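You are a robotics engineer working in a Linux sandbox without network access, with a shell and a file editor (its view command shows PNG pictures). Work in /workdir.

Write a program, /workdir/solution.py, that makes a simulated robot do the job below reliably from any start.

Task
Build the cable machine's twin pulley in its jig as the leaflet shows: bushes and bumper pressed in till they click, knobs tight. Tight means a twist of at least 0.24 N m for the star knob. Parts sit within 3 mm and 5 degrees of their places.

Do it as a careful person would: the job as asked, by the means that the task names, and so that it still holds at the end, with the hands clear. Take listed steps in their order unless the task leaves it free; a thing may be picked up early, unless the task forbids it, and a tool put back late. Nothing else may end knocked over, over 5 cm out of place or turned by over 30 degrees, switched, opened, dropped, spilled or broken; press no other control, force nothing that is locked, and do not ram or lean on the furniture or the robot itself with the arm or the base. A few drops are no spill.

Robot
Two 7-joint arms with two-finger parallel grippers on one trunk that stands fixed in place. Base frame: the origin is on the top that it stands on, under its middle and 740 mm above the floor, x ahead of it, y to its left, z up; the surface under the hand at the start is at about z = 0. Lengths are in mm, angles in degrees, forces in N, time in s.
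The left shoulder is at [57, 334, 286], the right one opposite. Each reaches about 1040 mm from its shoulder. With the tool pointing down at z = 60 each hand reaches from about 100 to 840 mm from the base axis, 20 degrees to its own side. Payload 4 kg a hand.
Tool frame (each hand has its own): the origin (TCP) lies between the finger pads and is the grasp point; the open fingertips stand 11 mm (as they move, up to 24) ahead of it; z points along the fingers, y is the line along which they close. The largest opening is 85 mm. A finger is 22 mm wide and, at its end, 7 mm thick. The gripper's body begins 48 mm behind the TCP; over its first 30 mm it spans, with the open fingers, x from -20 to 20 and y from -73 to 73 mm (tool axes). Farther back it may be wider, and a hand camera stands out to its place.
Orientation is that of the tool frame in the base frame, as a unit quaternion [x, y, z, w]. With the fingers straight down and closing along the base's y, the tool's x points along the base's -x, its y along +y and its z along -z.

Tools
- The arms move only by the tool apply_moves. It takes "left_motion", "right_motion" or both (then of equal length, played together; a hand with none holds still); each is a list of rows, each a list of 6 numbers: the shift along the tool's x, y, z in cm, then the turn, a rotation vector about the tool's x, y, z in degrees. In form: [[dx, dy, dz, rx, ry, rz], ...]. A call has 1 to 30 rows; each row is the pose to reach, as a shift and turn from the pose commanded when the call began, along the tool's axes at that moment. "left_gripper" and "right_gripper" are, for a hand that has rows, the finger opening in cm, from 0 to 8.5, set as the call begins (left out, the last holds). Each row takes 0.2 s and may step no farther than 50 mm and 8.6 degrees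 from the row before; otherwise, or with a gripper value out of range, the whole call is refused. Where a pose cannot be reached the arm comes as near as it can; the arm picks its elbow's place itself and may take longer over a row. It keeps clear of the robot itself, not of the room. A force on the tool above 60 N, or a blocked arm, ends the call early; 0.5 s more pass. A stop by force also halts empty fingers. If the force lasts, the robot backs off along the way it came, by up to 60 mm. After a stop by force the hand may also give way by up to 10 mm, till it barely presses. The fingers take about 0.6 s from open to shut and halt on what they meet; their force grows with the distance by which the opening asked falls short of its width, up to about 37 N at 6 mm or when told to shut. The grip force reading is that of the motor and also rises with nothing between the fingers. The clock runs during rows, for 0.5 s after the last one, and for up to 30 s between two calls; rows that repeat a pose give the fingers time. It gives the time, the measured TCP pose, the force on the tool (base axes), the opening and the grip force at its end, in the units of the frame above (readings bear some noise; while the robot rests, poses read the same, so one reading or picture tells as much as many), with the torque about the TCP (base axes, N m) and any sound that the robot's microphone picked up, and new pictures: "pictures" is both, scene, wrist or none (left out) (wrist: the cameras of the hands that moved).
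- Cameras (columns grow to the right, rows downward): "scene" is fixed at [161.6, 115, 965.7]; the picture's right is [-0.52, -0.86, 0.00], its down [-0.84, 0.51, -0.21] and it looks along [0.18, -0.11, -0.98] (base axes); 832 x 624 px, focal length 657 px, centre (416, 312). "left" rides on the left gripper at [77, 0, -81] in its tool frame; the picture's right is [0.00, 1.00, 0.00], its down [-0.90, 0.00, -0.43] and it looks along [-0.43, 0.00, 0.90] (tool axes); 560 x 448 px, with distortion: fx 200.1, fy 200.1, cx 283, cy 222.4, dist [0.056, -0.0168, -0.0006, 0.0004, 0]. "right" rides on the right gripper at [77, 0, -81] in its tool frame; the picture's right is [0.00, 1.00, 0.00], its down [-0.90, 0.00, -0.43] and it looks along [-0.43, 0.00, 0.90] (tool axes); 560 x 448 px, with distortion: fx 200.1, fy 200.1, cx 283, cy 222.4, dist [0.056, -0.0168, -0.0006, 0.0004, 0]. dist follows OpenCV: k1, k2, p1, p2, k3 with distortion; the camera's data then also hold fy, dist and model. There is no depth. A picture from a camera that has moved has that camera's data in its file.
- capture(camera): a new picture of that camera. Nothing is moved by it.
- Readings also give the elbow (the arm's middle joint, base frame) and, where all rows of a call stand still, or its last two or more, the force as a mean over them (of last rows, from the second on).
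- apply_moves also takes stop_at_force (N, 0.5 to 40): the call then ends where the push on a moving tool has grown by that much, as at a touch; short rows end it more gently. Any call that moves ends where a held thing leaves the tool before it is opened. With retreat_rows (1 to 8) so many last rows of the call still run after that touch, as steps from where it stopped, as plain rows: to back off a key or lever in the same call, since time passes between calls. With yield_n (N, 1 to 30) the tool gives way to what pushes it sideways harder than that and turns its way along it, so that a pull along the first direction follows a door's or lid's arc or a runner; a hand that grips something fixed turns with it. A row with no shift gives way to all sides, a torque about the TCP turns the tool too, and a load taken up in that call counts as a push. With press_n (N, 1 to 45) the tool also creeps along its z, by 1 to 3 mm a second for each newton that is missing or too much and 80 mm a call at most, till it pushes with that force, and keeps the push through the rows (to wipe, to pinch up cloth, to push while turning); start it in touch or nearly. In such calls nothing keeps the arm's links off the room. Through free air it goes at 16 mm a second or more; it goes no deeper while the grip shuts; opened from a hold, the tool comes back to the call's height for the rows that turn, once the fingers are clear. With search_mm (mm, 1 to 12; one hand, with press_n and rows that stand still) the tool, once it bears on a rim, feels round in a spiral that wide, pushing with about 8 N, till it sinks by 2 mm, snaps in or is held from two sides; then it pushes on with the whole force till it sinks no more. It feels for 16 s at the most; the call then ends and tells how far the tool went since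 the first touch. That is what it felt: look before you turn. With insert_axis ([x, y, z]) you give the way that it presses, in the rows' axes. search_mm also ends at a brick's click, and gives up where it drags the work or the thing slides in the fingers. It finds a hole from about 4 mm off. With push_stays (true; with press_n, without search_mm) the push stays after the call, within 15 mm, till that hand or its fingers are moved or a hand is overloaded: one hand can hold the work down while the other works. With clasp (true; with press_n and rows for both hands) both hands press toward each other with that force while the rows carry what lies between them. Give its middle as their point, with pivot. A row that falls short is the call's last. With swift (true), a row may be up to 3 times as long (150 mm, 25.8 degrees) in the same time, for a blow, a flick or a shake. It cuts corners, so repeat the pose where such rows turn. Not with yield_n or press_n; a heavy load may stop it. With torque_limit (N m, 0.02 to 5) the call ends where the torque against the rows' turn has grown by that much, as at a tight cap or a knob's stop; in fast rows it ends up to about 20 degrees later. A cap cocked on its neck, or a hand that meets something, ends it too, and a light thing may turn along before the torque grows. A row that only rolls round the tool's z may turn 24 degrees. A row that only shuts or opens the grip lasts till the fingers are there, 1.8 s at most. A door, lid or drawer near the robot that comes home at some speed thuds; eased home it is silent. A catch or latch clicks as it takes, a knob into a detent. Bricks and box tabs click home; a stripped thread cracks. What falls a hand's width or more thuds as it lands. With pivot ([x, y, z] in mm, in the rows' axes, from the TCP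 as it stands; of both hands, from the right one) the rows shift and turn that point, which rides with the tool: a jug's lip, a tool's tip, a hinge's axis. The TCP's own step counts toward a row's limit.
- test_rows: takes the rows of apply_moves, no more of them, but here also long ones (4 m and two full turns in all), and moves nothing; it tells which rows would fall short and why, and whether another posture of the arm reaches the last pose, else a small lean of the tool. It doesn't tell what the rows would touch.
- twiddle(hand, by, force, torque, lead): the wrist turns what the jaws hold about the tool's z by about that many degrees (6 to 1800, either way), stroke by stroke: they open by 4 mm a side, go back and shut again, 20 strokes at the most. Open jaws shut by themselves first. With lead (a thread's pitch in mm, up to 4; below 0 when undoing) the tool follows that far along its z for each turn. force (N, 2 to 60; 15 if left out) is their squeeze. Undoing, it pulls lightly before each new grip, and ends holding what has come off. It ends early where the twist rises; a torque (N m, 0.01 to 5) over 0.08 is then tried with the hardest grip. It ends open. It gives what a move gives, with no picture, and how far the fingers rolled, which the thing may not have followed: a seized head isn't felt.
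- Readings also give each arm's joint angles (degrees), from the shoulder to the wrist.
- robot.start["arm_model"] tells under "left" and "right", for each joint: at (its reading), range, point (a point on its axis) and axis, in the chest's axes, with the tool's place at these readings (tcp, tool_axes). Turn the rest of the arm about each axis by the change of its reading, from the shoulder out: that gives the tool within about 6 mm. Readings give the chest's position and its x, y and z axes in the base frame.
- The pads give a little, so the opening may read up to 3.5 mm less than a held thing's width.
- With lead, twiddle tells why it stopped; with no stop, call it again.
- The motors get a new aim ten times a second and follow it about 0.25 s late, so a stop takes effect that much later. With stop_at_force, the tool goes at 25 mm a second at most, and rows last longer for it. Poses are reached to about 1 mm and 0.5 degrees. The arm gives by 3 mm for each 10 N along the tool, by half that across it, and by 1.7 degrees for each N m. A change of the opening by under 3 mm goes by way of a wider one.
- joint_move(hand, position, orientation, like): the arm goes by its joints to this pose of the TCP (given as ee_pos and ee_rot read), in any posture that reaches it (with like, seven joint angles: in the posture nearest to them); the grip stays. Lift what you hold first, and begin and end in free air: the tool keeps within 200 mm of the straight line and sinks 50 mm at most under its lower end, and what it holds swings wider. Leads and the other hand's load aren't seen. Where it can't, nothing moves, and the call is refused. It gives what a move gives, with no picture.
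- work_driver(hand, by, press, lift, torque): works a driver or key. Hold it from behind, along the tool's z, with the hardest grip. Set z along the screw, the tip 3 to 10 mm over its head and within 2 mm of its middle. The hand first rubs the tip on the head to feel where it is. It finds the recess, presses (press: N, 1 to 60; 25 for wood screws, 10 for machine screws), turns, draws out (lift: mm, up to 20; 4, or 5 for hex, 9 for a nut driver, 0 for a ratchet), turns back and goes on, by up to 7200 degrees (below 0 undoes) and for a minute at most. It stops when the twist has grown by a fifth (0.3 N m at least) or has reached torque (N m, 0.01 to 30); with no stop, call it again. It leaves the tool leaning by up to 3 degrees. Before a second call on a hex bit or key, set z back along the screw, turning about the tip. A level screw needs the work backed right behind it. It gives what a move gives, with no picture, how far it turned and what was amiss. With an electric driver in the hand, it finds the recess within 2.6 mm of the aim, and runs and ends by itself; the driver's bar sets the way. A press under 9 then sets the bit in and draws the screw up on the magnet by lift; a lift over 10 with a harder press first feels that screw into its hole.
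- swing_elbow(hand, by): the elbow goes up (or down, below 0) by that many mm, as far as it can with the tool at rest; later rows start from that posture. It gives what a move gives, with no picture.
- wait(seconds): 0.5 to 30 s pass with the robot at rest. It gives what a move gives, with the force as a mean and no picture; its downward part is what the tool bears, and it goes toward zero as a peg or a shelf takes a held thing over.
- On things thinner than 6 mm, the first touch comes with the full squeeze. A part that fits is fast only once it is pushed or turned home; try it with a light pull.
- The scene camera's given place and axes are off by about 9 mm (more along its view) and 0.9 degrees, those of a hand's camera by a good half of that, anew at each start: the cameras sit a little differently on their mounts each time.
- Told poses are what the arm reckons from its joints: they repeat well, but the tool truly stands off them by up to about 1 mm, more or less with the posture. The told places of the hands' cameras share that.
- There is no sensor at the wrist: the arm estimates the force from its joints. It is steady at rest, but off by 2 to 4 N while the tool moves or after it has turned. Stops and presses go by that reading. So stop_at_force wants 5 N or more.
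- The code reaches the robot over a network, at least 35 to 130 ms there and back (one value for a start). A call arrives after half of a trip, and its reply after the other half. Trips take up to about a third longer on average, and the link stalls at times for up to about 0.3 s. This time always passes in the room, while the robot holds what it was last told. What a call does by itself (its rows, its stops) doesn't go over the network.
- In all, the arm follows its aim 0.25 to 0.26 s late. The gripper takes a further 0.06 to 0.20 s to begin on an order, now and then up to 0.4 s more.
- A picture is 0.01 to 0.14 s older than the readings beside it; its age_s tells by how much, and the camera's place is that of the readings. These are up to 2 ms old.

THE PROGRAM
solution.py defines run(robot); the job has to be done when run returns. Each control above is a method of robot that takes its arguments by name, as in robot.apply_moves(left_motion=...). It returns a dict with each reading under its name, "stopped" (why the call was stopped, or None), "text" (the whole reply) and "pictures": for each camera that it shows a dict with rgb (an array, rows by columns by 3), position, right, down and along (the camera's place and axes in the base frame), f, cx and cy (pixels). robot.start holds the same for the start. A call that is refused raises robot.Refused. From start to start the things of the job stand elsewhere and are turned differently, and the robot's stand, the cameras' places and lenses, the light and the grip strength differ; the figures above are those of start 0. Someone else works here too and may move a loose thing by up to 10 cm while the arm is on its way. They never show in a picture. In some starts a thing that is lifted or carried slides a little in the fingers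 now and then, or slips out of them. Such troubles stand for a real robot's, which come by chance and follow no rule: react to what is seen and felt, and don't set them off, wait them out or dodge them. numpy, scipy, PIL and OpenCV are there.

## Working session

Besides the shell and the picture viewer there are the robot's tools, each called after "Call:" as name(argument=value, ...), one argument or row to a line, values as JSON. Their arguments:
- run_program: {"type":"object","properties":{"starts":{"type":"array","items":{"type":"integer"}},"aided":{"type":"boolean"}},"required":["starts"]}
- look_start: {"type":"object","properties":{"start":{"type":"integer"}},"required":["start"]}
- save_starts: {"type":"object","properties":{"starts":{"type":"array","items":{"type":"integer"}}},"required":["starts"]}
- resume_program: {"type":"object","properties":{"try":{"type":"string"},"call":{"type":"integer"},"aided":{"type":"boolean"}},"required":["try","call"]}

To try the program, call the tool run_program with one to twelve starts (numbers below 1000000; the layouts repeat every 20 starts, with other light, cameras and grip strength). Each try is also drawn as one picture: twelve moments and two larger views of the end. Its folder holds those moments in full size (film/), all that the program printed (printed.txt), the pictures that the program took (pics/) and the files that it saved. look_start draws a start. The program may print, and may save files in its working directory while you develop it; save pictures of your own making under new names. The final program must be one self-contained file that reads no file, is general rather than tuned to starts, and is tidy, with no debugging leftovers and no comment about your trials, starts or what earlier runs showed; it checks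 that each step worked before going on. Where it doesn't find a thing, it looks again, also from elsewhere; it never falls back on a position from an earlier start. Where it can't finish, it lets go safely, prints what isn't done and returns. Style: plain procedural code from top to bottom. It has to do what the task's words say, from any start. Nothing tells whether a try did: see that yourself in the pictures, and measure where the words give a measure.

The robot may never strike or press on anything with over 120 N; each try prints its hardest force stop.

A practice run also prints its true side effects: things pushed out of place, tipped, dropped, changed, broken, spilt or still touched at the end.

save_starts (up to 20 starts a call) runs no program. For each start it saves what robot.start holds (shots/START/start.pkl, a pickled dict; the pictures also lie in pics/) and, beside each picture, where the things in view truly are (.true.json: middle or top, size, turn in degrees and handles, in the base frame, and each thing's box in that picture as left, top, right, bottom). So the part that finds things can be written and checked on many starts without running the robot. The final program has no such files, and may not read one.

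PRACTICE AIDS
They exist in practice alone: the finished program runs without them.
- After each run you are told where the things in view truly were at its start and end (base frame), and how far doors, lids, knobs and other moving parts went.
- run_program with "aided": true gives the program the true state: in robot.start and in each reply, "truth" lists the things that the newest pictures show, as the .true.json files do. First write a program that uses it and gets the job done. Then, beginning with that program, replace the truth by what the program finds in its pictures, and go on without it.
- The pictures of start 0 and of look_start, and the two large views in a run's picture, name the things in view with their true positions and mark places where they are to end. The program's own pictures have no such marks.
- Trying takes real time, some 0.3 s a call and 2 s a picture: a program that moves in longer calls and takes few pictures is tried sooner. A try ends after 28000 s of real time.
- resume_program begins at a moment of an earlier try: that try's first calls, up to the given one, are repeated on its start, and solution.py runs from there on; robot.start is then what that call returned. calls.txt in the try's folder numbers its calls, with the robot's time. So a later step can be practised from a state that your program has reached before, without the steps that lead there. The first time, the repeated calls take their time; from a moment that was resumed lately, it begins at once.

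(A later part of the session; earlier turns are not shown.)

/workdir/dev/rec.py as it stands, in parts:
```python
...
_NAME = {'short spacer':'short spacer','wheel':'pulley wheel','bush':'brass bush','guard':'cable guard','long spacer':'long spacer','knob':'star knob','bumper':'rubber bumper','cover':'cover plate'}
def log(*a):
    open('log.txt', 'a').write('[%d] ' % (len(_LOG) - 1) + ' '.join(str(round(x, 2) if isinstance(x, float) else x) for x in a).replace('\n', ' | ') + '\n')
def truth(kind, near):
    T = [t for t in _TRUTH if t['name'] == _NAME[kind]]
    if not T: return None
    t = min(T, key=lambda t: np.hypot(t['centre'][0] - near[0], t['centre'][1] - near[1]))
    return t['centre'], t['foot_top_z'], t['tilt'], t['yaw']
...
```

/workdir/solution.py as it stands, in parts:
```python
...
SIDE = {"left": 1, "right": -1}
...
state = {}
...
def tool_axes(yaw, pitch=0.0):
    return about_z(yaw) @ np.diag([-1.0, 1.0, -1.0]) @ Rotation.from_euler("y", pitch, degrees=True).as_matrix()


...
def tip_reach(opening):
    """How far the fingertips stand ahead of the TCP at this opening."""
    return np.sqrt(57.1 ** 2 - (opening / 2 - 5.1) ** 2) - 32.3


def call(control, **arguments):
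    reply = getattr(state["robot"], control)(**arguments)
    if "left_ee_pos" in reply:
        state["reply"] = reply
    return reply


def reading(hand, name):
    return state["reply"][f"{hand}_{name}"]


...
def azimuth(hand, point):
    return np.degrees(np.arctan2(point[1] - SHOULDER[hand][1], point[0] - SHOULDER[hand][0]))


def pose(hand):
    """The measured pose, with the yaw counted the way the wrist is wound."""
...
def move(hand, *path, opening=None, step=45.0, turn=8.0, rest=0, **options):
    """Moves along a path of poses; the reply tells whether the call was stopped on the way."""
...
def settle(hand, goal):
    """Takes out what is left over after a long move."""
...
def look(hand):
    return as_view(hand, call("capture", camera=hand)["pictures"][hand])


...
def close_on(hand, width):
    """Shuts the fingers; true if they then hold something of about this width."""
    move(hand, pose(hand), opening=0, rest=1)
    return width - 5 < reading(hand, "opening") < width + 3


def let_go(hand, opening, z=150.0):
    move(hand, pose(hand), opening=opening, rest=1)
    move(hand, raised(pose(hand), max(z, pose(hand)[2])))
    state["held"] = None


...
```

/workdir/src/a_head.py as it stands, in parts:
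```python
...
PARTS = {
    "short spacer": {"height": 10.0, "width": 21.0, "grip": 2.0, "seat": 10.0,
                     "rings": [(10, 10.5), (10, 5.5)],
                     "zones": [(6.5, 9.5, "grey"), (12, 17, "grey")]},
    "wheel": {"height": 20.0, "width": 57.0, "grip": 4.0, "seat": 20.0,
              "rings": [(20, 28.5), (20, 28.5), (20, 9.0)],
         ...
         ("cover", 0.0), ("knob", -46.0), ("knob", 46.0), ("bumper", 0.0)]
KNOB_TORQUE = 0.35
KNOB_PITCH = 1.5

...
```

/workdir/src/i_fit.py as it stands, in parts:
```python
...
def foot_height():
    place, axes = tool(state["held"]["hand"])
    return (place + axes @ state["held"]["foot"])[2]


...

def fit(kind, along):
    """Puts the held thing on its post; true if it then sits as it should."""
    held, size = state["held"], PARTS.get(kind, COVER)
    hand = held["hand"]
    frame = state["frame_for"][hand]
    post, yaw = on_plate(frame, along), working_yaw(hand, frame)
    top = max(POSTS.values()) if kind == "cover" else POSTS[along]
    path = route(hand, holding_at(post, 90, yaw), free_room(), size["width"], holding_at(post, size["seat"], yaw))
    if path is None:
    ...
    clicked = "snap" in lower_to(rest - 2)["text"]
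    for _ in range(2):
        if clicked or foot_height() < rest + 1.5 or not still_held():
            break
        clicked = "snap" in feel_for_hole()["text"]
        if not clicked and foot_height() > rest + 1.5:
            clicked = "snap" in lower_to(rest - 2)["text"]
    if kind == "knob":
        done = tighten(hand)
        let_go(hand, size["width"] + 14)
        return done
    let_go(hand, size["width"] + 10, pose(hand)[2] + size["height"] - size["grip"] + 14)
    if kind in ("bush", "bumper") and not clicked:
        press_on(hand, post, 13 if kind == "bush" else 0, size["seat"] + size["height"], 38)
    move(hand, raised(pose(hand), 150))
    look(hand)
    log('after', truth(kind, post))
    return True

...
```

```bash
cd /workdir; ls runs | tail -2; head -3 runs/010_start1/calls.txt | cut -c1-200; grep -n twiddle runs/010_start1/calls.txt | cut -c1-100 | head -3; cat runs/011*/log.txt | cut -c1-100 | paste - - -
```

```text
010_start5
011_start1
1 1.2 s apply_moves
2 4.3 s joint_move
3 5.3 s apply_moves
313:313 487.3 s twiddle
314:314 546.8 s twiddle
315:315 609.2 s twiddle
[1] the twist at the wrist rose to the torque asked for 483.0 [ 325.9  -35.6   84.5 -194.7    0.5] [	[4] grip 32.5 [-0.3 -0.2  0. ]	[5] 0 -1.9 0.23 32.5 None
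[6] 1 -3.6 0.25 32.5 None	[7] 2 -5.7 0.29 32.5 None	[8] 3 -7.6 0.04 32.5 None
[9] 4 -9.8 0.08 32.5 None	[10] 5 -11.8 0.0 32.5 None	[11] 6 -13.7 0.03 32.5 None
[12] 7 -15.6 0.12 32.5 None	[13] 8 -17.9 0.07 31.9 None	[14] 9 -19.9 0.0 31.6 None
[15] 10 -22.1 0.04 31.6 None	[16] 11 -24.0 0.03 31.3 None	[17] 12 -25.7 0.21 31.3 None
[18] 13 -27.5 0.1 31.3 None	[19] 14 -29.8 0.25 31.3 None	[20] 15 -31.4 0.12 31.3 None
[21] 16 -33.5 0.07 31.3 None	[22] 17 -35.4 0.39 31.3 None	[23] 18 -37.4 0.19 31.3 None
[24] 19 -39.6 0.22 31.3 None	[25] 20 -41.5 0.06 31.6 None	[26] 21 -43.7 0.02 31.6 None
[27] 22 -45.8 0.09 31.9 None	[28] 23 -47.5 0.18 31.9 None	[29] 24 -49.3 0.12 32.5 None
[30] 25 -51.5 0.0 32.5 None	[31] 26 -53.6 0.11 32.5 None	[32] 27 -56.0 -0.02 32.5 None
[33] 28 -57.6 0.06 32.5 None	[34] 29 -59.7 0.01 32.5 None	[35] 30 -61.9 -0.06 32.5 None
[36] 31 -63.8 -0.02 32.5 None	[37] 32 -65.7 -0.12 32.5 None	[38] 33 -67.8 -0.03 31.9 None
[39] 34 -69.9 0.0 31.9 None	[40] 35 -72.1 -0.2 31.6 None	[41] 36 -73.9 0.17 31.3 None
[42] 37 -75.4 0.07 31.3 None	[43] 38 -77.5 0.38 31.3 None	[44] 39 -79.3 0.45 31.3 None
[45] 40 -81.3 0.28 31.6 None	[46] 41 -83.5 0.28 31.6 None	[47] 42 -85.5 0.11 31.9 None
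[48] 43 -87.7 0.18 31.9 None	[49] 44 -89.6 0.23 32.5 None	[50] open [-0.22, -0.45, 0.04]
```

```bash
cd /workdir
cat > dev/exp.py <<'EOF'

_main = run
def tighten(hand): return True
def run(robot):
    if robot.start['time_s'] < 100: return _main(robot)
    state.update(robot=robot, reply=robot.start, offset={h: np.zeros(3) for h in SIDE})
    h = 'right'
    def kn():
        call('capture', camera=h); t = truth('knob', [326, -36]); return t and t[3]
    def tq(): return np.mean([call('wait', seconds=0.5)[h + '_ft_torque'][2] for _ in range(4)])
    log('before', kn())
    r = call('twiddle', hand=h, by=1080, force=15, torque=0.35, lead=1.5); log(r['stopped'], r['fingers rolled'], pose(h), reading(h, 'joint angles'), kn())
    p = pose(h); p[3] += 130
    move(h, p); log('free', tq()); move(h, p, opening=0, rest=2)
    log('grip', reading(h, 'opening'), tq(), kn())
    y0 = pose(h)[3]
    for i in range(45):
        r = call('apply_moves', right_motion=[[0, 0, 0, 0, 0, 4]])
        log(round(pose(h)[3] - y0), reading(h, 'ft_torque')[2], tq(), reading(h, 'opening'), kn())
        if 'heard' in r['text']: break
    r = move(h, pose(h), opening=50, rest=2); log('open', tq(), kn())
EOF
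cat src/*.py dev/exp.py dev/rec.py > solution.py
```

```text
(no output)
```

Call:
resume_program(
  try="runs/010_start1",
  call=314,
  aided=true,
)

```text
start 1: the program ran to its end; ended at 855 s after 290 calls; force stops 0; side effects: none; picture: runs/012_start1/film.png
truly, at the start (base frame, mm): short spacer middle [313.0, -152.0, 5.0], turned 169.0 degrees; pulley wheel middle [429.0, 185.0, 10.0], turned 156.0 degrees; cable guard middle [134.0, 200.0, 20.0], turned 122.0 degrees; short spacer middle [248.0, 11.0, 5.0], turned 56.0 degrees; pulley wheel middle [168.0, 14.0, 10.0], turned 29.0 degrees; cable guard middle [99.0, -23.0, 20.0], turned -133.0 degrees; long spacer middle [362.0, 192.0, 20.0], turned -121.0 degrees; cover plate middle [436.0, 10.0, 15.0], turned -90.0 degrees; brass bush middle [204.0, 229.0, 14.0], turned 176.0 degrees; star knob middle [185.0, 164.0, 9.0], turned -108.0 degrees; brass bush middle [220.0, -216.0, 14.0], turned 144.0 degrees; star knob middle [392.0, -184.0, 9.0], turned 66.0 degrees; rubber bumper middle [194.0, -126.0, 9.0], turned -80.0 degrees; locker eight key middle [414.0, 390.0, 6.0], turned -92.0 degrees; locker ten key middle [324.0, 390.0, 6.0], turned -85.0 degrees; locker six key middle [414.0, 454.0, 6.0], turned -100.0 degrees
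truly, at the end (base frame, mm): pulley wheel middle [326.0, 57.0, 30.0], turned -163.0 degrees; pulley wheel middle [326.0, -36.0, 30.0], turned 33.0 degrees; cover plate middle [327.0, 10.0, 51.0], turned -90.0 degrees; star knob middle [185.0, 164.0, 9.0], turned -108.0 degrees; star knob middle [326.0, -36.0, 63.0], turned -2.0 degrees; rubber bumper middle [194.0, -126.0, 9.0], turned -80.0 degrees; pulley frame middle [326.0, 10.0, 38.0], turned -90.0 degrees; pulley leaflet middle [628.0, 67.0, 133.0], turned -90.0 degrees; locker eleven key middle [196.0, 573.0, 6.0], turned -6.0 degrees; worn valve middle [356.0, -420.0, 24.0], turned -90.0 degrees; locker five key middle [324.0, 455.0, 6.0], turned -97.0 degrees; locker six key middle [414.0, 454.0, 6.0], turned -100.0 degrees; locker one key middle [234.0, 456.0, 6.0], turned -79.0 degrees; locker ten key middle [324.0, 390.0, 6.0], turned -85.0 degrees; locker eight key middle [414.0, 390.0, 6.0], turned -92.0 degrees; locker thirteen key middle [234.0, 390.0, 6.0], turned -86.0 degrees
```

```bash
cd /workdir; cat runs/012*/log.txt | sed 's/^\[[0-9]*\] //' | cut -c1-170 | paste - - - 
```

```text
before 154.0	the twist at the wrist rose to the torque asked for 475.0 [ 325.7  -35.1   84.6 -250.1    0.6] [66.2, 31.9, 25.2, 114.1, -20.2, 38.6, -98.4] 27.0	free 0.06
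grip 31.6 0.06 27.0	-3 0.24 0.13 31.6 23.0	-7 0.38 0.16 31.6 19.0
-11 0.23 0.08 31.6 16.0	-15 0.09 -0.07 31.9 14.0	-19 0.19 0.07 32.5 14.0
-24 0.21 0.13 32.5 14.0	-28 0.12 -0.06 32.5 13.0	-32 0.18 0.12 32.5 13.0
-36 -0.01 -0.11 32.5 13.0	-40 0.11 -0.06 31.9 13.0	-44 0.0 -0.15 31.3 13.0
-48 0.33 0.09 31.3 13.0	-51 0.48 0.26 31.3 10.0	-55 0.25 0.12 31.3 6.0
-59 0.44 0.11 31.3 3.0	-64 0.29 0.13 31.9 3.0	-68 0.36 0.09 32.5 2.0
-72 0.23 -0.02 32.5 2.0	-76 0.04 0.01 32.5 2.0	-80 0.08 -0.15 32.5 2.0
-84 0.02 -0.18 32.5 2.0	-88 -0.06 -0.12 31.9 2.0	-92 -0.09 -0.19 31.3 2.0
-95 0.33 0.22 31.3 2.0	-99 0.36 0.21 31.6 1.0	-104 0.2 0.12 31.9 1.0
-108 0.22 0.13 32.5 1.0	-112 0.23 0.16 32.5 1.0	-116 0.06 -0.04 32.5 1.0
-120 0.03 -0.07 32.5 1.0	-124 0.02 -0.04 31.9 1.0	-128 -0.11 -0.17 31.6 1.0
-132 0.23 0.03 30.7 0.0	-135 0.37 0.23 31.6 0.0	-139 0.29 0.19 31.9 0.0
-143 0.36 0.2 32.5 -1.0	-148 0.27 0.17 32.5 -1.0	-152 0.16 0.07 32.5 -1.0
-156 0.19 0.04 32.5 -1.0	-160 -0.03 -0.06 31.9 -1.0	-164 -0.09 -0.18 31.6 -1.0
-168 0.1 0.16 31.3 -1.0	-171 0.3 0.17 31.3 -1.0	-175 0.38 0.2 31.9 -1.0
-179 0.3 0.18 32.5 -2.0	open -0.1 -2.0	
```

```bash
cd /workdir && cat > dev/exp.py <<'EOF'

_main = run
def tighten(hand): return True
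def run(robot):
    if robot.start['time_s'] < 100: return _main(robot)
    state.update(robot=robot, reply=robot.start, offset={h: np.zeros(3) for h in SIDE})
    h = 'right'
    def kn():
        call('capture', camera=h); t = truth('knob', [326, -36]); return t and t[3]
    def steps(n, d, **k):
        out = []
        for i in range(n):
            r = call('apply_moves', right_motion=[[0, 0, 0, 0, 0, d]], **k); out.append('%.2f/%.1f' % (reading(h, 'ft_torque')[2], reading(h, 'opening')))
        return ' '.join(out)
    r = call('twiddle', hand=h, by=1080, force=15, torque=0.35, lead=1.5); log(r['stopped'], r['fingers rolled'], kn())
    p = pose(h); p[3] = -60; p[4] = 0
    move(h, p); log('free', steps(14, 6)); move(h, p); move(h, p, opening=0, rest=1)
    q = p.copy(); q[3] -= 150
    move(h, q, turn=4); log('slow continuous', kn())
    move(h, q, opening=48, rest=1); move(h, p); move(h, p, opening=0, rest=1); move(h, q, turn=9); log('fast continuous', kn())
    move(h, q, opening=48, rest=1); move(h, p); move(h, p, opening=0, rest=1); log('grip', steps(14, 6), kn())
    move(h, pose(h), opening=48, rest=1); move(h, p)
    r = call('twiddle', hand=h, by=360, force=60, torque=1.0); log('twiddle hard', r['stopped'], r['fingers rolled'], kn())
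    for dx in (6, 10):
        move(h, p); c = p[:3].copy()
        def at(yaw): return np.r_[c + tool_axes(yaw) @ [dx, 0, 0], yaw, 0]
        move(h, at(-60)); move(h, at(-60), opening=0, rest=1); out = []
        for y in range(-66, -150, -6):
            move(h, at(y)); out.append('%.2f/%.1f' % (reading(h, 'ft_torque')[2], reading(h, 'opening')))
        log('offset', dx, ' '.join(out), kn()); move(h, pose(h), opening=48, rest=1)
    move(h, q); move(h, q, opening=0, rest=1); move(h, p, turn=4); log('loosened', kn())
    for i in range(14): log(steps(3, 4), kn())
    move(h, pose(h), opening=48, rest=1)
EOF
cat src/*.py dev/exp.py dev/rec.py > solution.py
```

```text
(no output)
```

Call:
resume_program(
  try="runs/010_start1",
  call=314,
  aided=true,
)

```text
start 1: the program ran to its end; ended at 777 s after 149 calls; force stops 0; side effects: none; picture: runs/013_start1/film.png
truly, at the start (base frame, mm): short spacer middle [313.0, -152.0, 5.0], turned 169.0 degrees; pulley wheel middle [429.0, 185.0, 10.0], turned 156.0 degrees; cable guard middle [134.0, 200.0, 20.0], turned 122.0 degrees; short spacer middle [248.0, 11.0, 5.0], turned 56.0 degrees; pulley wheel middle [168.0, 14.0, 10.0], turned 29.0 degrees; cable guard middle [99.0, -23.0, 20.0], turned -133.0 degrees; long spacer middle [362.0, 192.0, 20.0], turned -121.0 degrees; cover plate middle [436.0, 10.0, 15.0], turned -90.0 degrees; brass bush middle [204.0, 229.0, 14.0], turned 176.0 degrees; star knob middle [185.0, 164.0, 9.0], turned -108.0 degrees; brass bush middle [220.0, -216.0, 14.0], turned 144.0 degrees; star knob middle [392.0, -184.0, 9.0], turned 66.0 degrees; rubber bumper middle [194.0, -126.0, 9.0], turned -80.0 degrees; locker eight key middle [414.0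, 390.0, 6.0], turned -92.0 degrees; locker ten key middle [324.0, 390.0, 6.0], turned -85.0 degrees; locker six key middle [414.0, 454.0, 6.0], turned -100.0 degrees
truly, at the end (base frame, mm): pulley wheel middle [326.0, 56.0, 30.0], turned -163.0 degrees; pulley wheel middle [326.0, -36.0, 30.0], turned 33.0 degrees; cover plate middle [327.0, 9.0, 51.0], turned -90.0 degrees; star knob middle [185.0, 164.0, 9.0], turned -108.0 degrees; star knob middle [326.0, -36.0, 63.0], turned -1.0 degrees; rubber bumper middle [194.0, -126.0, 9.0], turned -80.0 degrees; pulley frame middle [326.0, 10.0, 38.0], turned -90.0 degrees; pulley leaflet middle [628.0, 67.0, 133.0], turned -90.0 degrees; tap bonnet middle [196.0, -360.0, 21.0], turned -90.0 degrees; locker eleven key middle [196.0, 573.0, 6.0], turned -6.0 degrees; locker five key middle [324.0, 455.0, 6.0], turned -97.0 degrees; locker six key middle [414.0, 454.0, 6.0], turned -100.0 degrees; locker one key middle [234.0, 456.0, 6.0], turned -79.0 degrees; locker ten key middle [324.0, 390.0, 6.0], turned -85.0 degrees; locker eight key middle [414.0, 390.0, 6.0], turned -92.0 degrees; locker thirteen key middle [234.0, 390.0, 6.0], turned -86.0 degrees
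```

```bash
cd /workdir; cat runs/013*/log.txt | sed 's/^\[[0-9]*\] //' | cut -c1-220
```

```text
the twist at the wrist rose to the torque asked for 483.0 22.0
free 0.07/47.7 -0.13/47.7 -0.04/47.7 0.08/47.7 0.04/47.7 -0.23/47.7 0.00/47.7 -0.10/47.7 -0.17/47.7 -0.19/47.7 -0.11/47.7 0.02/47.7 -0.06/47.7 -0.08/47.7
slow continuous 10.0
fast continuous 8.0
grip 0.27/31.3 0.25/31.9 0.26/32.5 0.18/32.5 0.12/32.5 0.18/31.9 0.07/30.7 0.26/31.6 0.12/32.5 0.15/32.5 0.14/32.5 0.06/31.9 0.14/31.3 0.33/31.6 5.0
twiddle hard None 360.0 2.0
offset 6 0.05/31.6 0.29/31.3 0.39/31.9 0.25/32.5 0.26/32.5 0.07/32.5 -0.01/31.6 0.43/31.3 0.29/31.9 0.14/32.5 0.06/32.5 0.29/31.6 -0.41/31.3 -0.24/30.7 1.0
offset 10 0.09/31.3 0.21/31.3 0.18/31.6 0.21/31.9 -0.07/31.3 0.12/30.4 0.20/30.7 -0.13/31.3 -0.11/31.6 -0.01/32.5 -0.04/32.5 0.07/32.5 -0.08/31.9 0.11/30.7 0.0
loosened 3.0
0.09/31.6 -0.01/31.3 0.40/31.3 3.0
0.27/31.6 0.32/31.9 0.17/32.5 2.0
0.14/32.5 0.14/32.5 0.04/32.5 2.0
0.10/31.9 -0.03/31.3 0.29/31.3 2.0
0.33/31.6 0.21/31.9 0.29/32.5 1.0
0.17/32.5 0.25/32.5 0.14/32.5 1.0
0.08/31.9 -0.05/31.6 0.19/31.3 1.0
0.29/31.6 0.24/31.9 0.29/32.5 0.0
0.12/32.5 0.07/32.5 0.05/32.5 0.0
0.06/31.9 -0.06/31.6 0.27/31.3 0.0
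0.32/31.6 0.24/31.9 0.28/32.5 0.0
0.14/32.5 0.11/32.5 0.12/32.5 0.0
0.01/31.9 -0.08/31.6 0.07/31.3 0.0
0.37/31.3 0.37/31.9 0.22/32.5 -1.0
```

```bash
cd /workdir
python3 - <<'EOF'
s=open('src/i_fit.py').read()
a=s.index('def tighten(hand):'); b=s.index('def fit(kind, along):')
s=s[:a]+'''def twists(hand, start):
    """Turns clockwise past two lobes of a knob, in small steps, and reads the twist after each."""
    found = []
    for turn in range(6, 78, 6):
        move(hand, start - [0, 0, 0, turn, 0])
        found.append(reading(hand, "ft_torque")[2])
    return np.sort(found)


def tighten(hand, post):
    """Screws a knob down, then turns on with the hardest grip until the fingers slip; true if it then holds the twist."""
    size = PARTS["knob"]
    opening, z = size["width"] + 16, size["seat"] + size["grip"] + tip_reach(size["width"])
    last = np.r_[post, z, azimuth(hand, post) + SIDE[hand] * 160 - 35, 0]
    first = last + [0, 0, 0, 145, 0]
    for _ in range(3):
        for _ in range(4):
            reply = call("twiddle", hand=hand, by=1080, force=15, torque=KNOB_TORQUE, lead=KNOB_PITCH)
            log('  twiddle', round(foot_height(), 1), reply.get("fingers rolled"), reply["stopped"])
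            if reply["stopped"]:
                break
        move(hand, pose(hand), opening=opening, rest=1)
        move(hand, last + [0, 0, 0, 10, 0])
        idle = twists(hand, last).mean()
        move(hand, first)
        settle(hand, first)
        if not close_on(hand, size["width"]):
            return False
        move(hand, last, turn=4)
        twist = twists(hand, last)[-4:].mean() - idle
        log('  twist', twist, idle, reading(hand, "opening"))
        move(hand, pose(hand), opening=opening, rest=1)
        if twist >= KNOB_TIGHT:
            return True
        move(hand, first)
    return False


'''+s[b:]
s=s.replace("done = tighten(hand)\n","done = tighten(hand, post)\n").replace('''        let_go(hand, size["width"] + 14)
''','''        let_go(hand, size["width"] + 16)
        state["working"] = None
''')
open('src/i_fit.py','w').write(s)
s=open('src/a_head.py').read()
s=s.replace("KNOB_TORQUE = 0.35\n","KNOB_TIGHT = 0.24\nKNOB_TORQUE = 0.35\n")
open('src/a_head.py','w').write(s)
EOF
cat > dev/exp.py <<'EOF'

def tighten(hand, post): return True
_still = still_held
def still_held():
    held = state['held']
    ok = _still()
    if held and not ok:
        look(held['hand']); call('capture', camera='scene')
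        log('FELL', [(t['centre'], t['tilt'], t['foot_top_z']) for t in _TRUTH if t['name'] == _NAME[held['kind']]])
    return ok
_fetch, _fit = fetch, fit
def fetch(kind, target):
    try: _fetch(kind, target)
    except RuntimeError as e: log('SKIP', e); state['held'] = None
def fit(kind, along):
    return _fit(kind, along) if state['held'] else True
EOF
cat src/*.py dev/exp.py dev/rec.py > solution.py
```

```text
(no output)
```

Call:
run_program(
  starts=[0,2,6,7,8,10,11,12,13,14,15,16],
  aided=true,
)

```text
start 0: the program ran to its end; ended at 868 s after 634 calls; force stops 0; side effects: none; picture: runs/014_start0/film.png
truly, at the start (base frame, mm): short spacer middle [439.0, -18.0, 5.0], turned 80.0 degrees; pulley wheel middle [275.0, 264.0, 10.0], turned 68.0 degrees; cable guard middle [419.0, 192.0, 20.0], turned 159.0 degrees; short spacer middle [284.0, 61.0, 5.0], turned -29.0 degrees; pulley wheel middle [290.0, -236.0, 10.0], turned 27.0 degrees; cable guard middle [202.0, -302.0, 20.0], turned -155.0 degrees; long spacer middle [513.0, -135.0, 20.0], turned 155.0 degrees; cover plate middle [491.0, 7.0, 15.0], turned -90.0 degrees; brass bush middle [250.0, -68.0, 14.0], turned -29.0 degrees; star knob middle [303.0, 158.0, 9.0], turned 142.0 degrees; brass bush middle [479.0, -245.0, 14.0], turned -62.0 degrees; star knob middle [167.0, 256.0, 9.0], turned -53.0 degrees; rubber bumper middle [233.0, 94.0, 9.0], turned 171.0 degrees; locker eight key middle [464.0, 390.0, 6.0], turned -92.0 degrees; pulley frame middle [376.0, 10.0, 38.0], turned -90.0 degrees; locker ten key middle [374.0, 390.0, 6.0], turned -85.0 degrees
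truly, at the end (base frame, mm): pulley wheel middle [376.0, 56.0, 30.0], turned 66.0 degrees; pulley wheel middle [376.0, -36.0, 30.0], turned 33.0 degrees; cable guard middle [375.0, 101.0, 30.0], turned -164.0 degrees; cover plate middle [376.0, 10.0, 52.0], turned -90.0 degrees; star knob middle [376.0, -36.0, 72.0], turned 126.0 degrees; star knob middle [167.0, 256.0, 9.0], turned -53.0 degrees; rubber bumper middle [376.0, 10.0, 64.0], turned 166.0 degrees; pulley frame middle [376.0, 10.0, 38.0], turned -90.0 degrees; pulley leaflet middle [673.0, 30.0, 133.0], turned -88.0 degrees; locker eleven key middle [246.0, 573.0, 6.0], turned -6.0 degrees; locker one key middle [284.0, 456.0, 6.0], turned -79.0 degrees; tap lever middle [323.0, -360.0, 9.0], turned -90.0 degrees; locker five key middle [374.0, 455.0, 6.0], turned -97.0 degrees; locker ten key middle [374.0, 390.0, 6.0], turned -85.0 degrees; tap bonnet middle [246.0, -360.0, 21.0], turned -90.0 degrees; locker thirteen key middle [284.0, 390.0, 6.0], turned -86.0 degrees

start 2: the program ran to its end; ended at 513 s after 490 calls; force stops 0; side effects: none; picture: runs/014_start2/film.png
truly, at the start (base frame, mm): short spacer middle [311.0, 173.0, 5.0], turned 92.0 degrees; pulley wheel middle [182.0, 269.0, 10.0], turned -37.0 degrees; cable guard middle [336.0, -66.0, 20.0], turned -46.0 degrees; short spacer middle [332.0, 23.0, 5.0], turned -14.0 degrees; pulley wheel middle [226.0, -237.0, 10.0], turned 44.0 degrees; cable guard middle [180.0, -160.0, 20.0], turned 67.0 degrees; long spacer middle [368.0, -245.0, 20.0], turned 55.0 degrees; cover plate middle [386.0, -40.0, 15.0], turned -90.0 degrees; brass bush middle [258.0, 156.0, 14.0], turned -150.0 degrees;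 star knob middle [159.0, 144.0, 9.0], turned -52.0 degrees; brass bush middle [144.0, -280.0, 14.0], turned 162.0 degrees; star knob middle [136.0, -80.0, 9.0], turned -124.0 degrees; rubber bumper middle [398.0, -187.0, 9.0], turned -34.0 degrees; pulley leaflet middle [561.0, -62.0, 133.0], turned -92.0 degrees; locker eight key middle [364.0, 340.0, 6.0], turned -92.0 degrees; locker ten key middle [274.0, 340.0, 6.0], turned -85.0 degrees
truly, at the end (base frame, mm): pulley wheel middle [276.0, 6.0, 30.0], turned -40.0 degrees; pulley wheel middle [276.0, -86.0, 30.0], turned 41.0 degrees; cable guard middle [275.0, 51.0, 30.0], turned 67.0 degrees; cover plate middle [275.0, -40.0, 52.0], turned -90.0 degrees; star knob middle [275.0, 6.0, 72.0], turned -54.0 degrees; star knob middle [276.0, -86.0, 72.0], turned -124.0 degrees; rubber bumper middle [276.0, -40.0, 64.0], turned -37.0 degrees; pulley frame middle [276.0, -40.0, 38.0], turned -90.0 degrees; pulley leaflet middle [561.0, -62.0, 133.0], turned -92.0 degrees; tap lever middle [223.0, -410.0, 9.0], turned -90.0 degrees; tap bonnet middle [146.0, -410.0, 21.0], turned -90.0 degrees

start 6: the program ran to its end; ended at 508 s after 382 calls; force stops 0; side effects: none; picture: runs/014_start6/film.png
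truly, at the start (base frame, mm): short spacer middle [128.0, 129.0, 5.0], turned 47.0 degrees; pulley wheel middle [455.0, 86.0, 10.0], turned -122.0 degrees; cable guard middle [325.0, -118.0, 20.0], turned 132.0 degrees; short spacer middle [239.0, 13.0, 5.0], turned -151.0 degrees; pulley wheel middle [242.0, -382.0, 10.0], turned -137.0 degrees; cable guard middle [385.0, -340.0, 20.0], turned -92.0 degrees; long spacer middle [520.0, 55.0, 20.0], turned -59.0 degrees; cover plate middle [486.0, -140.0, 15.0], turned -90.0 degrees; brass bush middle [358.0, 59.0, 14.0], turned 51.0 degrees; star knob middle [302.0, 124.0, 9.0], turned -129.0 degrees; brass bush middle [320.0, -337.0, 14.0], turned -175.0 degrees; star knob middle [497.0, -315.0, 9.0], turned -51.0 degrees; rubber bumper middle [273.0, -113.0, 9.0], turned 37.0 degrees; locker eight key middle [464.0, 240.0, 6.0], turned -92.0 degrees; pulley frame middle [376.0, -140.0, 38.0], turned -90.0 degrees; locker six key middle [464.0, 304.0, 6.0], turned -100.0 degrees
truly, at the end (base frame, mm): pulley wheel middle [375.0, -93.0, 30.0], turned -116.0 degrees; pulley wheel middle [375.0, -185.0, 30.0], turned -135.0 degrees; cover plate middle [375.0, -140.0, 52.0], turned -90.0 degrees; star knob middle [376.0, -94.0, 72.0], turned -128.0 degrees; star knob middle [376.0, -186.0, 72.0], turned -24.0 degrees; rubber bumper middle [376.0, -140.0, 64.0], turned 32.0 degrees; pulley frame middle [376.0, -140.0, 38.0], turned -90.0 degrees; pulley leaflet middle [669.0, -116.0, 133.0], turned -94.0 degrees; valve spring middle [326.0, -570.0, 11.0], turned -90.0 degrees; tap leaflet middle [565.0, -660.0, 133.0], turned -90.0 degrees; worn valve middle [406.0, -570.0, 24.0], turned -90.0 degrees; new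 valve middle [246.0, -570.0, 24.0], turned -90.0 degrees; tap lever middle [323.0, -510.0, 9.0], turned -90.0 degrees; tap bonnet middle [246.0, -510.0, 21.0], turned -90.0 degrees; scrap tray middle [266.0, -785.0, 13.0], turned -90.0 degrees; locker ten key middle [374.0, 240.0, 6.0], turned -85.0 degrees

start 7: the program ran to its end; ended at 471 s after 416 calls; force stops 0; side effects: none; picture: runs/014_start7/film.png
truly, at the start (base frame, mm): short spacer middle [249.0, 161.0, 5.0], turned 140.0 degrees; pulley wheel middle [425.0, 131.0, 10.0], turned 130.0 degrees; cable guard middle [89.0, -10.0, 20.0], turned -56.0 degrees; short spacer middle [433.0, -126.0, 5.0], turned 99.0 degrees; pulley wheel middle [146.0, -417.0, 10.0], turned 118.0 degrees; cable guard middle [406.0, -341.0, 20.0], turned 118.0 degrees; long spacer middle [426.0, -181.0, 20.0], turned 101.0 degrees; cover plate middle [486.0, -140.0, 15.0], turned -90.0 degrees; brass bush middle [331.0, 88.0, 14.0], turned 87.0 degrees; star knob middle [463.0, 44.0, 9.0], turned -56.0 degrees; brass bush middle [252.0, -322.0, 14.0], turned -88.0 degrees; star knob middle [427.0, -417.0, 9.0], turned 44.0 degrees; rubber bumper middle [305.0, -308.0, 9.0], turned 83.0 degrees; pulley leaflet middle [660.0, -124.0, 133.0], turned -95.0 degrees; locker eight key middle [464.0, 240.0, 6.0], turned -92.0 degrees; worn valve middle [406.0, -570.0, 24.0], turned -90.0 degrees
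truly, at the end (base frame, mm): pulley wheel middle [376.0, -185.0, 30.0], turned 131.0 degrees; cable guard middle [89.0, -10.0, 20.0], turned -56.0 degrees; pulley wheel middle [376.0, -93.0, 30.0], turned 126.0 degrees; cable guard middle [375.0, -230.0, 30.0], turned 115.0 degrees; long spacer middle [375.0, -139.0, 30.0], turned -172.0 degrees; cover plate middle [376.0, -139.0, 52.0], turned -90.0 degrees; star knob middle [376.0, -93.0, 72.0], turned -56.0 degrees; star knob middle [376.0, -185.0, 72.0], turned 37.0 degrees; rubber bumper middle [376.0, -139.0, 64.0], turned 80.0 degrees; pulley frame middle [376.0, -139.0, 38.0], turned -90.0 degrees; pulley leaflet middle [660.0, -124.0, 133.0], turned -95.0 degrees; tap lever middle [323.0, -510.0, 9.0], turned -90.0 degrees; locker ten key middle [374.0, 240.0, 6.0], turned -85.0 degrees; locker thirteen key middle [284.0, 240.0, 6.0], turned -86.0 degrees; tap bonnet middle [246.0, -510.0, 21.0], turned -90.0 degrees; locker eight key middle [464.0, 240.0, 6.0], turned -92.0 degrees

start 8: the program ran to its end; ended at 470 s after 417 calls; force stops 0; side effects: none; picture: runs/014_start8/film.png
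truly, at the start (base frame, mm): short spacer middle [442.0, 149.0, 5.0], turned 67.0 degrees; pulley wheel middle [315.0, 293.0, 10.0], turned 108.0 degrees; cable guard middle [135.0, 236.0, 20.0], turned 177.0 degrees; short spacer middle [229.0, -78.0, 5.0], turned 133.0 degrees; pulley wheel middle [308.0, -202.0, 10.0], turned -163.0 degrees; cable guard middle [177.0, -37.0, 20.0], turned 57.0 degrees; long spacer middle [422.0, -207.0, 20.0], turned -60.0 degrees; cover plate middle [436.0, 10.0, 15.0], turned -90.0 degrees; brass bush middle [187.0, 199.0, 14.0], turned -152.0 degrees; star knob middle [413.0, 253.0, 9.0], turned -47.0 degrees; brass bush middle [161.0, -143.0, 14.0], turned -63.0 degrees; star knob middle [249.0, 34.0, 9.0], turned -143.0 degrees; rubber bumper middle [426.0, -154.0, 9.0], turned -47.0 degrees; pulley leaflet middle [608.0, -29.0, 133.0], turned -86.0 degrees; locker eight key middle [414.0, 390.0, 6.0], turned -92.0 degrees; pulley frame middle [326.0, 10.0, 38.0], turned -90.0 degrees
truly, at the end (base frame, mm): pulley wheel middle [325.0, 56.0, 30.0], turned 106.0 degrees; pulley wheel middle [326.0, -36.0, 30.0], turned -165.0 degrees; cover plate middle [325.0, 9.0, 52.0], turned -90.0 degrees; star knob middle [326.0, 56.0, 72.0], turned -48.0 degrees; star knob middle [326.0, -36.0, 72.0], turned 143.0 degrees; rubber bumper middle [326.0, 10.0, 64.0], turned -45.0 degrees; pulley frame middle [326.0, 10.0, 38.0], turned -90.0 degrees; pulley leaflet middle [608.0, -29.0, 133.0], turned -86.0 degrees; locker five key middle [324.0, 455.0, 6.0], turned -97.0 degrees; tap lever middle [273.0, -360.0, 9.0], turned -90.0 degrees; locker six key middle [414.0, 454.0, 6.0], turned -100.0 degrees; locker one key middle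 [234.0, 456.0, 6.0], turned -79.0 degrees; locker ten key middle [324.0, 390.0, 6.0], turned -85.0 degrees; locker thirteen key middle [234.0, 390.0, 6.0], turned -86.0 degrees; tap bonnet middle [196.0, -360.0, 21.0], turned -90.0 degrees; locker eight key middle [414.0, 390.0, 6.0], turned -92.0 degrees

start 10: the program ran to its end; ended at 598 s after 366 calls; force stops 1, the hardest at 65 N; side effects: none; picture: runs/014_start10/film.png
truly, at the start (base frame, mm): short spacer middle [414.0, 129.0, 5.0], turned -173.0 degrees; pulley wheel middle [490.0, 174.0, 10.0], turned -59.0 degrees; cable guard middle [246.0, -20.0, 20.0], turned -73.0 degrees; short spacer middle [444.0, -271.0, 5.0], turned -40.0 degrees; pulley wheel middle [214.0, -330.0, 10.0], turned -21.0 degrees; cable guard middle [358.0, 114.0, 20.0], turned -174.0 degrees; long spacer middle [398.0, -242.0, 20.0], turned 147.0 degrees; cover plate middle [486.0, -40.0, 15.0], turned -90.0 degrees; brass bush middle [242.0, 264.0, 14.0], turned 45.0 degrees; star knob middle [377.0, 246.0, 9.0], turned 67.0 degrees; brass bush middle [393.0, -347.0, 14.0], turned -137.0 degrees; star knob middle [310.0, 121.0, 9.0], turned -157.0 degrees; rubber bumper middle [279.0, -125.0, 9.0], turned 138.0 degrees; pulley frame middle [376.0, -40.0, 38.0], turned -90.0 degrees; pulley leaflet middle [677.0, -51.0, 133.0], turned -92.0 degrees; tap lever middle [323.0, -410.0, 9.0], turned -90.0 degrees
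truly, at the end (base frame, mm): pulley wheel middle [376.0, -86.0, 30.0], turned -11.0 degrees; cable guard middle [376.0, -130.0, 30.0], turned -72.0 degrees; pulley wheel middle [380.0, 8.0, 30.0], turned -16.0 degrees; cover plate middle [377.0, -40.0, 65.0], turned -90.0 degrees; star knob middle [382.0, -6.0, 81.0], turned 69.0 degrees; star knob middle [376.0, -86.0, 72.0], turned -160.0 degrees; rubber bumper middle [376.0, -45.0, 76.0], turned 136.0 degrees; pulley frame middle [376.0, -40.0, 38.0], turned -90.0 degrees; pulley leaflet middle [677.0, -51.0, 133.0], turned -92.0 degrees; tap leaflet middle [565.0, -560.0, 133.0], turned -90.0 degrees; scrap tray middle [266.0, -685.0, 13.0], turned -90.0 degrees; valve spring middle [326.0, -470.0, 11.0], turned -90.0 degrees; worn valve middle [406.0, -470.0, 24.0], turned -90.0 degrees; new valve middle [246.0, -470.0, 24.0], turned -90.0 degrees; tap lever middle [323.0, -410.0, 9.0], turned -90.0 degrees; locker ten key middle [374.0, 340.0, 6.0], turned -85.0 degrees

start 11: the program ran to its end; ended at 504 s after 362 calls; force stops 0; side effects: none; picture: runs/014_start11/film.png
truly, at the start (base frame, mm): short spacer middle [544.0, 79.0, 5.0], turned -20.0 degrees; pulley wheel middle [153.0, 238.0, 10.0], turned 23.0 degrees; cable guard middle [254.0, 29.0, 20.0], turned -166.0 degrees; short spacer middle [317.0, -255.0, 5.0], turned 44.0 degrees; pulley wheel middle [157.0, -10.0, 10.0], turned 19.0 degrees; cable guard middle [455.0, -214.0, 20.0], turned -40.0 degrees; long spacer middle [333.0, -153.0, 20.0], turned -114.0 degrees; cover plate middle [486.0, 60.0, 15.0], turned -90.0 degrees; brass bush middle [511.0, 297.0, 14.0], turned -72.0 degrees; star knob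 middle [270.0, 247.0, 9.0], turned -80.0 degrees; brass bush middle [270.0, -195.0, 14.0], turned 53.0 degrees; star knob middle [276.0, -71.0, 9.0], turned -123.0 degrees; rubber bumper middle [292.0, 73.0, 9.0], turned 136.0 degrees; worn valve middle [406.0, -370.0, 24.0], turned -90.0 degrees; tap leaflet middle [565.0, -460.0, 133.0], turned -90.0 degrees; tap lever middle [323.0, -310.0, 9.0], turned -90.0 degrees
truly, at the end (base frame, mm): pulley wheel middle [376.0, 106.0, 30.0], turned 42.0 degrees; cable guard middle [376.0, -31.0, 30.0], turned -168.0 degrees; pulley wheel middle [375.0, 14.0, 30.0], turned -103.0 degrees; cable guard middle [375.0, 152.0, 30.0], turned -20.0 degrees; cover plate middle [376.0, 60.0, 52.0], turned -90.0 degrees; star knob middle [375.0, 106.0, 72.0], turned -84.0 degrees; star knob middle [375.0, 14.0, 72.0], turned -124.0 degrees; rubber bumper middle [375.0, 60.0, 64.0], turned 174.0 degrees; pulley frame middle [375.0, 60.0, 38.0], turned -90.0 degrees; pulley leaflet middle [681.0, 44.0, 133.0], turned -90.0 degrees; locker eleven key middle [246.0, 623.0, 6.0], turned -6.0 degrees; locker one key middle [284.0, 506.0, 6.0], turned -79.0 degrees; locker five key middle [374.0, 505.0, 6.0], turned -97.0 degrees; tap lever middle [323.0, -310.0, 9.0], turned -90.0 degrees; locker six key middle [464.0, 504.0, 6.0], turned -100.0 degrees; locker ten key middle [374.0, 440.0, 6.0], turned -85.0 degrees

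start 12: the program ran to its end; ended at 499 s after 432 calls; force stops 0; side effects: none; picture: runs/014_start12/film.png
truly, at the start (base frame, mm): short spacer middle [460.0, 143.0, 5.0], turned 93.0 degrees; pulley wheel middle [322.0, 143.0, 10.0], turned -59.0 degrees; cable guard middle [237.0, 221.0, 20.0], turned -61.0 degrees; short spacer middle [229.0, -199.0, 5.0], turned 14.0 degrees; pulley wheel middle [127.0, -3.0, 10.0], turned -145.0 degrees; cable guard middle [75.0, -237.0, 20.0], turned -157.0 degrees; long spacer middle [379.0, -18.0, 20.0], turned 52.0 degrees; cover plate middle [436.0, -90.0, 15.0], turned -90.0 degrees; brass bush middle [95.0, 74.0, 14.0], turned 106.0 degrees; star knob middle [221.0, -20.0, 9.0], turned 25.0 degrees; brass bush middle [157.0, -160.0, 14.0], turned -156.0 degrees; star knob middle [476.0, -338.0, 9.0], turned 145.0 degrees; rubber bumper middle [239.0, 173.0, 9.0], turned -51.0 degrees; locker eight key middle [414.0, 290.0, 6.0], turned -92.0 degrees; locker ten key middle [324.0, 290.0, 6.0], turned -85.0 degrees; pulley leaflet middle [627.0, -59.0, 133.0], turned -89.0 degrees
truly, at the end (base frame, mm): pulley wheel middle [326.0, -43.0, 30.0], turned -61.0 degrees; cable guard middle [326.0, 1.0, 30.0], turned -56.0 degrees; pulley wheel middle [325.0, -136.0, 30.0], turned -148.0 degrees; cable guard middle [325.0, -181.0, 30.0], turned 61.0 degrees; cover plate middle [326.0, -90.0, 52.0], turned -90.0 degrees; brass bush middle [103.0, 2.0, 14.0], turned 107.0 degrees; star knob middle [326.0, -136.0, 72.0], turned 21.0 degrees; brass bush middle [325.0, -136.0, 35.0], turned -154.0 degrees; star knob middle [326.0, -44.0, 72.0], turned 126.0 degrees; rubber bumper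 middle [326.0, -90.0, 64.0], turned -54.0 degrees; pulley frame middle [326.0, -90.0, 38.0], turned -90.0 degrees; pulley leaflet middle [627.0, -59.0, 133.0], turned -89.0 degrees; tap lever middle [273.0, -460.0, 9.0], turned -90.0 degrees; locker ten key middle [324.0, 290.0, 6.0], turned -85.0 degrees; tap bonnet middle [196.0, -460.0, 21.0], turned -90.0 degrees; locker eight key middle [414.0, 290.0, 6.0], turned -92.0 degrees

start 13: the program ran to its end; ended at 544 s after 444 calls; force stops 0; side effects: none; picture: runs/014_start13/film.png
truly, at the start (base frame, mm): short spacer middle [304.0, 197.0, 5.0], turned 21.0 degrees; pulley wheel middle [395.0, 304.0, 10.0], turned 1.0 degrees; cable guard middle [342.0, 382.0, 20.0], turned 15.0 degrees; pulley wheel middle [266.0, -210.0, 10.0], turned -31.0 degrees; long spacer middle [300.0, -65.0, 20.0], turned -73.0 degrees; cover plate middle [486.0, 60.0, 15.0], turned -90.0 degrees; brass bush middle [552.0, 321.0, 14.0], turned 175.0 degrees; star knob middle [291.0, 116.0, 9.0], turned -21.0 degrees; brass bush middle [419.0, -232.0, 14.0], turned -93.0 degrees; star knob middle [281.0, 341.0, 9.0], turned -145.0 degrees; rubber bumper middle [279.0, 26.0, 9.0], turned 102.0 degrees; pulley leaflet middle [650.0, 16.0, 133.0], turned -95.0 degrees; tap lever middle [323.0, -310.0, 9.0], turned -90.0 degrees; pulley frame middle [376.0, 60.0, 38.0], turned -90.0 degrees; worn valve middle [406.0, -370.0, 24.0], turned -90.0 degrees; tap bonnet middle [246.0, -310.0, 21.0], turned -90.0 degrees
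truly, at the end (base frame, mm): pulley wheel middle [376.0, 106.0, 30.0], turned 3.0 degrees; cable guard middle [376.0, 151.0, 30.0], turned 18.0 degrees; pulley wheel middle [376.0, 14.0, 30.0], turned -30.0 degrees; cover plate middle [375.0, 59.0, 52.0], turned -90.0 degrees; star knob middle [375.0, 14.0, 72.0], turned 20.0 degrees; star knob middle [375.0, 106.0, 72.0], turned -135.0 degrees; rubber bumper middle [375.0, 60.0, 64.0], turned 106.0 degrees; pulley frame middle [375.0, 60.0, 38.0], turned -90.0 degrees; pulley leaflet middle [650.0, 16.0, 133.0], turned -95.0 degrees; locker one key middle [284.0, 506.0, 6.0], turned -79.0 degrees; locker five key middle [374.0, 505.0, 6.0], turned -97.0 degrees; tap lever middle [323.0, -310.0, 9.0], turned -90.0 degrees; locker six key middle [464.0, 504.0, 6.0], turned -100.0 degrees; locker ten key middle [374.0, 440.0, 6.0], turned -85.0 degrees; locker thirteen key middle [284.0, 440.0, 6.0], turned -86.0 degrees; tap bonnet middle [246.0, -310.0, 21.0], turned -90.0 degrees

start 14: the program ran to its end; ended at 494 s after 355 calls; force stops 0; side effects: none; picture: runs/014_start14/film.png
truly, at the start (base frame, mm): short spacer middle [268.0, -111.0, 5.0], turned 107.0 degrees; pulley wheel middle [259.0, 264.0, 10.0], turned 49.0 degrees; cable guard middle [165.0, 177.0, 20.0], turned -45.0 degrees; short spacer middle [238.0, -60.0, 5.0], turned 29.0 degrees; pulley wheel middle [275.0, 35.0, 10.0], turned -176.0 degrees; cable guard middle [331.0, -299.0, 20.0], turned -27.0 degrees; long spacer middle [404.0, 260.0, 20.0], turned 119.0 degrees; cover plate middle [486.0, -40.0, 15.0], turned -90.0 degrees; brass bush middle [447.0, 190.0, 14.0], turned -74.0 degrees;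 star knob middle [267.0, -181.0, 9.0], turned 11.0 degrees; brass bush middle [481.0, -299.0, 14.0], turned -178.0 degrees; star knob middle [378.0, 150.0, 9.0], turned 147.0 degrees; rubber bumper middle [69.0, -156.0, 9.0], turned 60.0 degrees; pulley leaflet middle [652.0, 24.0, 133.0], turned -94.0 degrees; pulley frame middle [376.0, -40.0, 38.0], turned -90.0 degrees; locker eight key middle [464.0, 340.0, 6.0], turned -92.0 degrees
truly, at the end (base frame, mm): pulley wheel middle [374.0, 8.0, 30.0], turned 45.0 degrees; cable guard middle [375.0, 52.0, 30.0], turned -50.0 degrees; pulley wheel middle [376.0, -86.0, 30.0], turned -174.0 degrees; cable guard middle [376.0, -131.0, 30.0], turned -28.0 degrees; cover plate middle [376.0, -39.0, 52.0], turned -90.0 degrees; star knob middle [376.0, -86.0, 72.0], turned 15.0 degrees; brass bush middle [460.0, -256.0, 11.0], turned -39.0 degrees; star knob middle [375.0, 6.0, 72.0], turned 148.0 degrees; rubber bumper middle [376.0, -40.0, 64.0], turned 61.0 degrees; pulley frame middle [376.0, -40.0, 38.0], turned -90.0 degrees; pulley leaflet middle [652.0, 24.0, 133.0], turned -94.0 degrees; tap leaflet middle [565.0, -560.0, 133.0], turned -90.0 degrees; scrap tray middle [266.0, -685.0, 13.0], turned -90.0 degrees; valve spring middle [326.0, -470.0, 11.0], turned -90.0 degrees; worn valve middle [406.0, -470.0, 24.0], turned -90.0 degrees; new valve middle [246.0, -470.0, 24.0], turned -90.0 degrees

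start 15: the program ran to its end; ended at 623 s after 545 calls; force stops 0; side effects: none; picture: runs/014_start15/film.png
truly, at the start (base frame, mm): short spacer middle [332.0, 167.0, 5.0], turned -5.0 degrees; pulley wheel middle [200.0, 241.0, 10.0], turned 149.0 degrees; cable guard middle [396.0, 250.0, 20.0], turned 17.0 degrees; short spacer middle [177.0, -5.0, 5.0], turned 51.0 degrees; pulley wheel middle [201.0, -262.0, 10.0], turned -52.0 degrees; cable guard middle [132.0, -254.0, 20.0], turned -52.0 degrees; long spacer middle [62.0, 73.0, 20.0], turned -129.0 degrees; cover plate middle [386.0, -40.0, 15.0], turned -90.0 degrees; brass bush middle [273.0, 161.0, 14.0], turned -176.0 degrees; star knob middle [150.0, 140.0, 9.0], turned -144.0 degrees; brass bush middle [128.0, 20.0, 14.0], turned -120.0 degrees; star knob middle [312.0, -273.0, 9.0], turned -76.0 degrees; rubber bumper middle [317.0, -402.0, 9.0], turned -48.0 degrees; pulley leaflet middle [531.0, -96.0, 133.0], turned -89.0 degrees; tap leaflet middle [465.0, -560.0, 133.0], turned -90.0 degrees; locker eight key middle [364.0, 340.0, 6.0], turned -92.0 degrees
truly, at the end (base frame, mm): pulley wheel middle [276.0, 6.0, 30.0], turned 149.0 degrees; cable guard middle [275.0, 51.0, 30.0], turned -77.0 degrees; pulley wheel middle [276.0, -87.0, 30.0], turned -91.0 degrees; cover plate middle [276.0, -39.0, 52.0], turned -89.0 degrees; star knob middle [276.0, 6.0, 72.0], turned -148.0 degrees; star knob middle [276.0, -86.0, 72.0], turned -77.0 degrees; rubber bumper middle [276.0, -40.0, 64.0], turned -94.0 degrees; pulley frame middle [276.0, -40.0, 38.0], turned -90.0 degrees; pulley leaflet middle [533.0, -96.0, 133.0], turned -90.0 degrees; tap lever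 middle [223.0, -410.0, 9.0], turned -90.0 degrees; locker ten key middle [274.0, 340.0, 6.0], turned -85.0 degrees; tap bonnet middle [146.0, -410.0, 21.0], turned -90.0 degrees; locker eleven key middle [146.0, 523.0, 6.0], turned -6.0 degrees; locker eight key middle [364.0, 340.0, 6.0], turned -92.0 degrees; locker six key middle [364.0, 405.0, 6.0], turned -100.0 degrees

start 16: the program ran to its end; ended at 425 s after 343 calls; force stops 0; side effects: none; picture: runs/014_start16/film.png
truly, at the start (base frame, mm): short spacer middle [307.0, 268.0, 5.0], turned -5.0 degrees; pulley wheel middle [221.0, -12.0, 10.0], turned 151.0 degrees; cable guard middle [543.0, -65.0, 20.0], turned 133.0 degrees; short spacer middle [469.0, -157.0, 5.0], turned -68.0 degrees; pulley wheel middle [84.0, -123.0, 10.0], turned -1.0 degrees; cable guard middle [256.0, -294.0, 20.0], turned 90.0 degrees; long spacer middle [373.0, 204.0, 20.0], turned 147.0 degrees; cover plate middle [486.0, 10.0, 15.0], turned -90.0 degrees; brass bush middle [189.0, 242.0, 14.0], turned -27.0 degrees; star knob middle [226.0, -90.0, 9.0], turned -19.0 degrees; brass bush middle [207.0, 109.0, 14.0], turned 0.0 degrees; star knob middle [362.0, -180.0, 9.0], turned -26.0 degrees; rubber bumper middle [250.0, -148.0, 9.0], turned -173.0 degrees; worn valve middle [406.0, -420.0, 24.0], turned -90.0 degrees; tap lever middle [323.0, -360.0, 9.0], turned -90.0 degrees; tap leaflet middle [565.0, -510.0, 133.0], turned -90.0 degrees
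truly, at the end (base frame, mm): pulley wheel middle [375.0, -36.0, 30.0], turned 148.0 degrees; cable guard middle [375.0, -82.0, 30.0], turned 53.0 degrees; pulley wheel middle [375.0, 56.0, 30.0], turned 2.0 degrees; long spacer middle [375.0, 10.0, 30.0], turned 148.0 degrees; cover plate middle [375.0, 10.0, 52.0], turned -90.0 degrees; star knob middle [375.0, 56.0, 72.0], turned -19.0 degrees; star knob middle [376.0, -36.0, 72.0], turned -25.0 degrees; rubber bumper middle [376.0, 10.0, 64.0], turned -172.0 degrees; pulley frame middle [376.0, 10.0, 38.0], turned -90.0 degrees; pulley leaflet middle [674.0, 43.0, 133.0], turned -89.0 degrees; scrap tray middle [266.0, -635.0, 13.0], turned -90.0 degrees; tap leaflet middle [565.0, -510.0, 133.0], turned -90.0 degrees; tap lever middle [323.0, -360.0, 9.0], turned -90.0 degrees; valve spring middle [326.0, -420.0, 11.0], turned -90.0 degrees; locker ten key middle [374.0, 390.0, 6.0], turned -85.0 degrees; worn valve middle [406.0, -420.0, 24.0], turned -90.0 degrees
```

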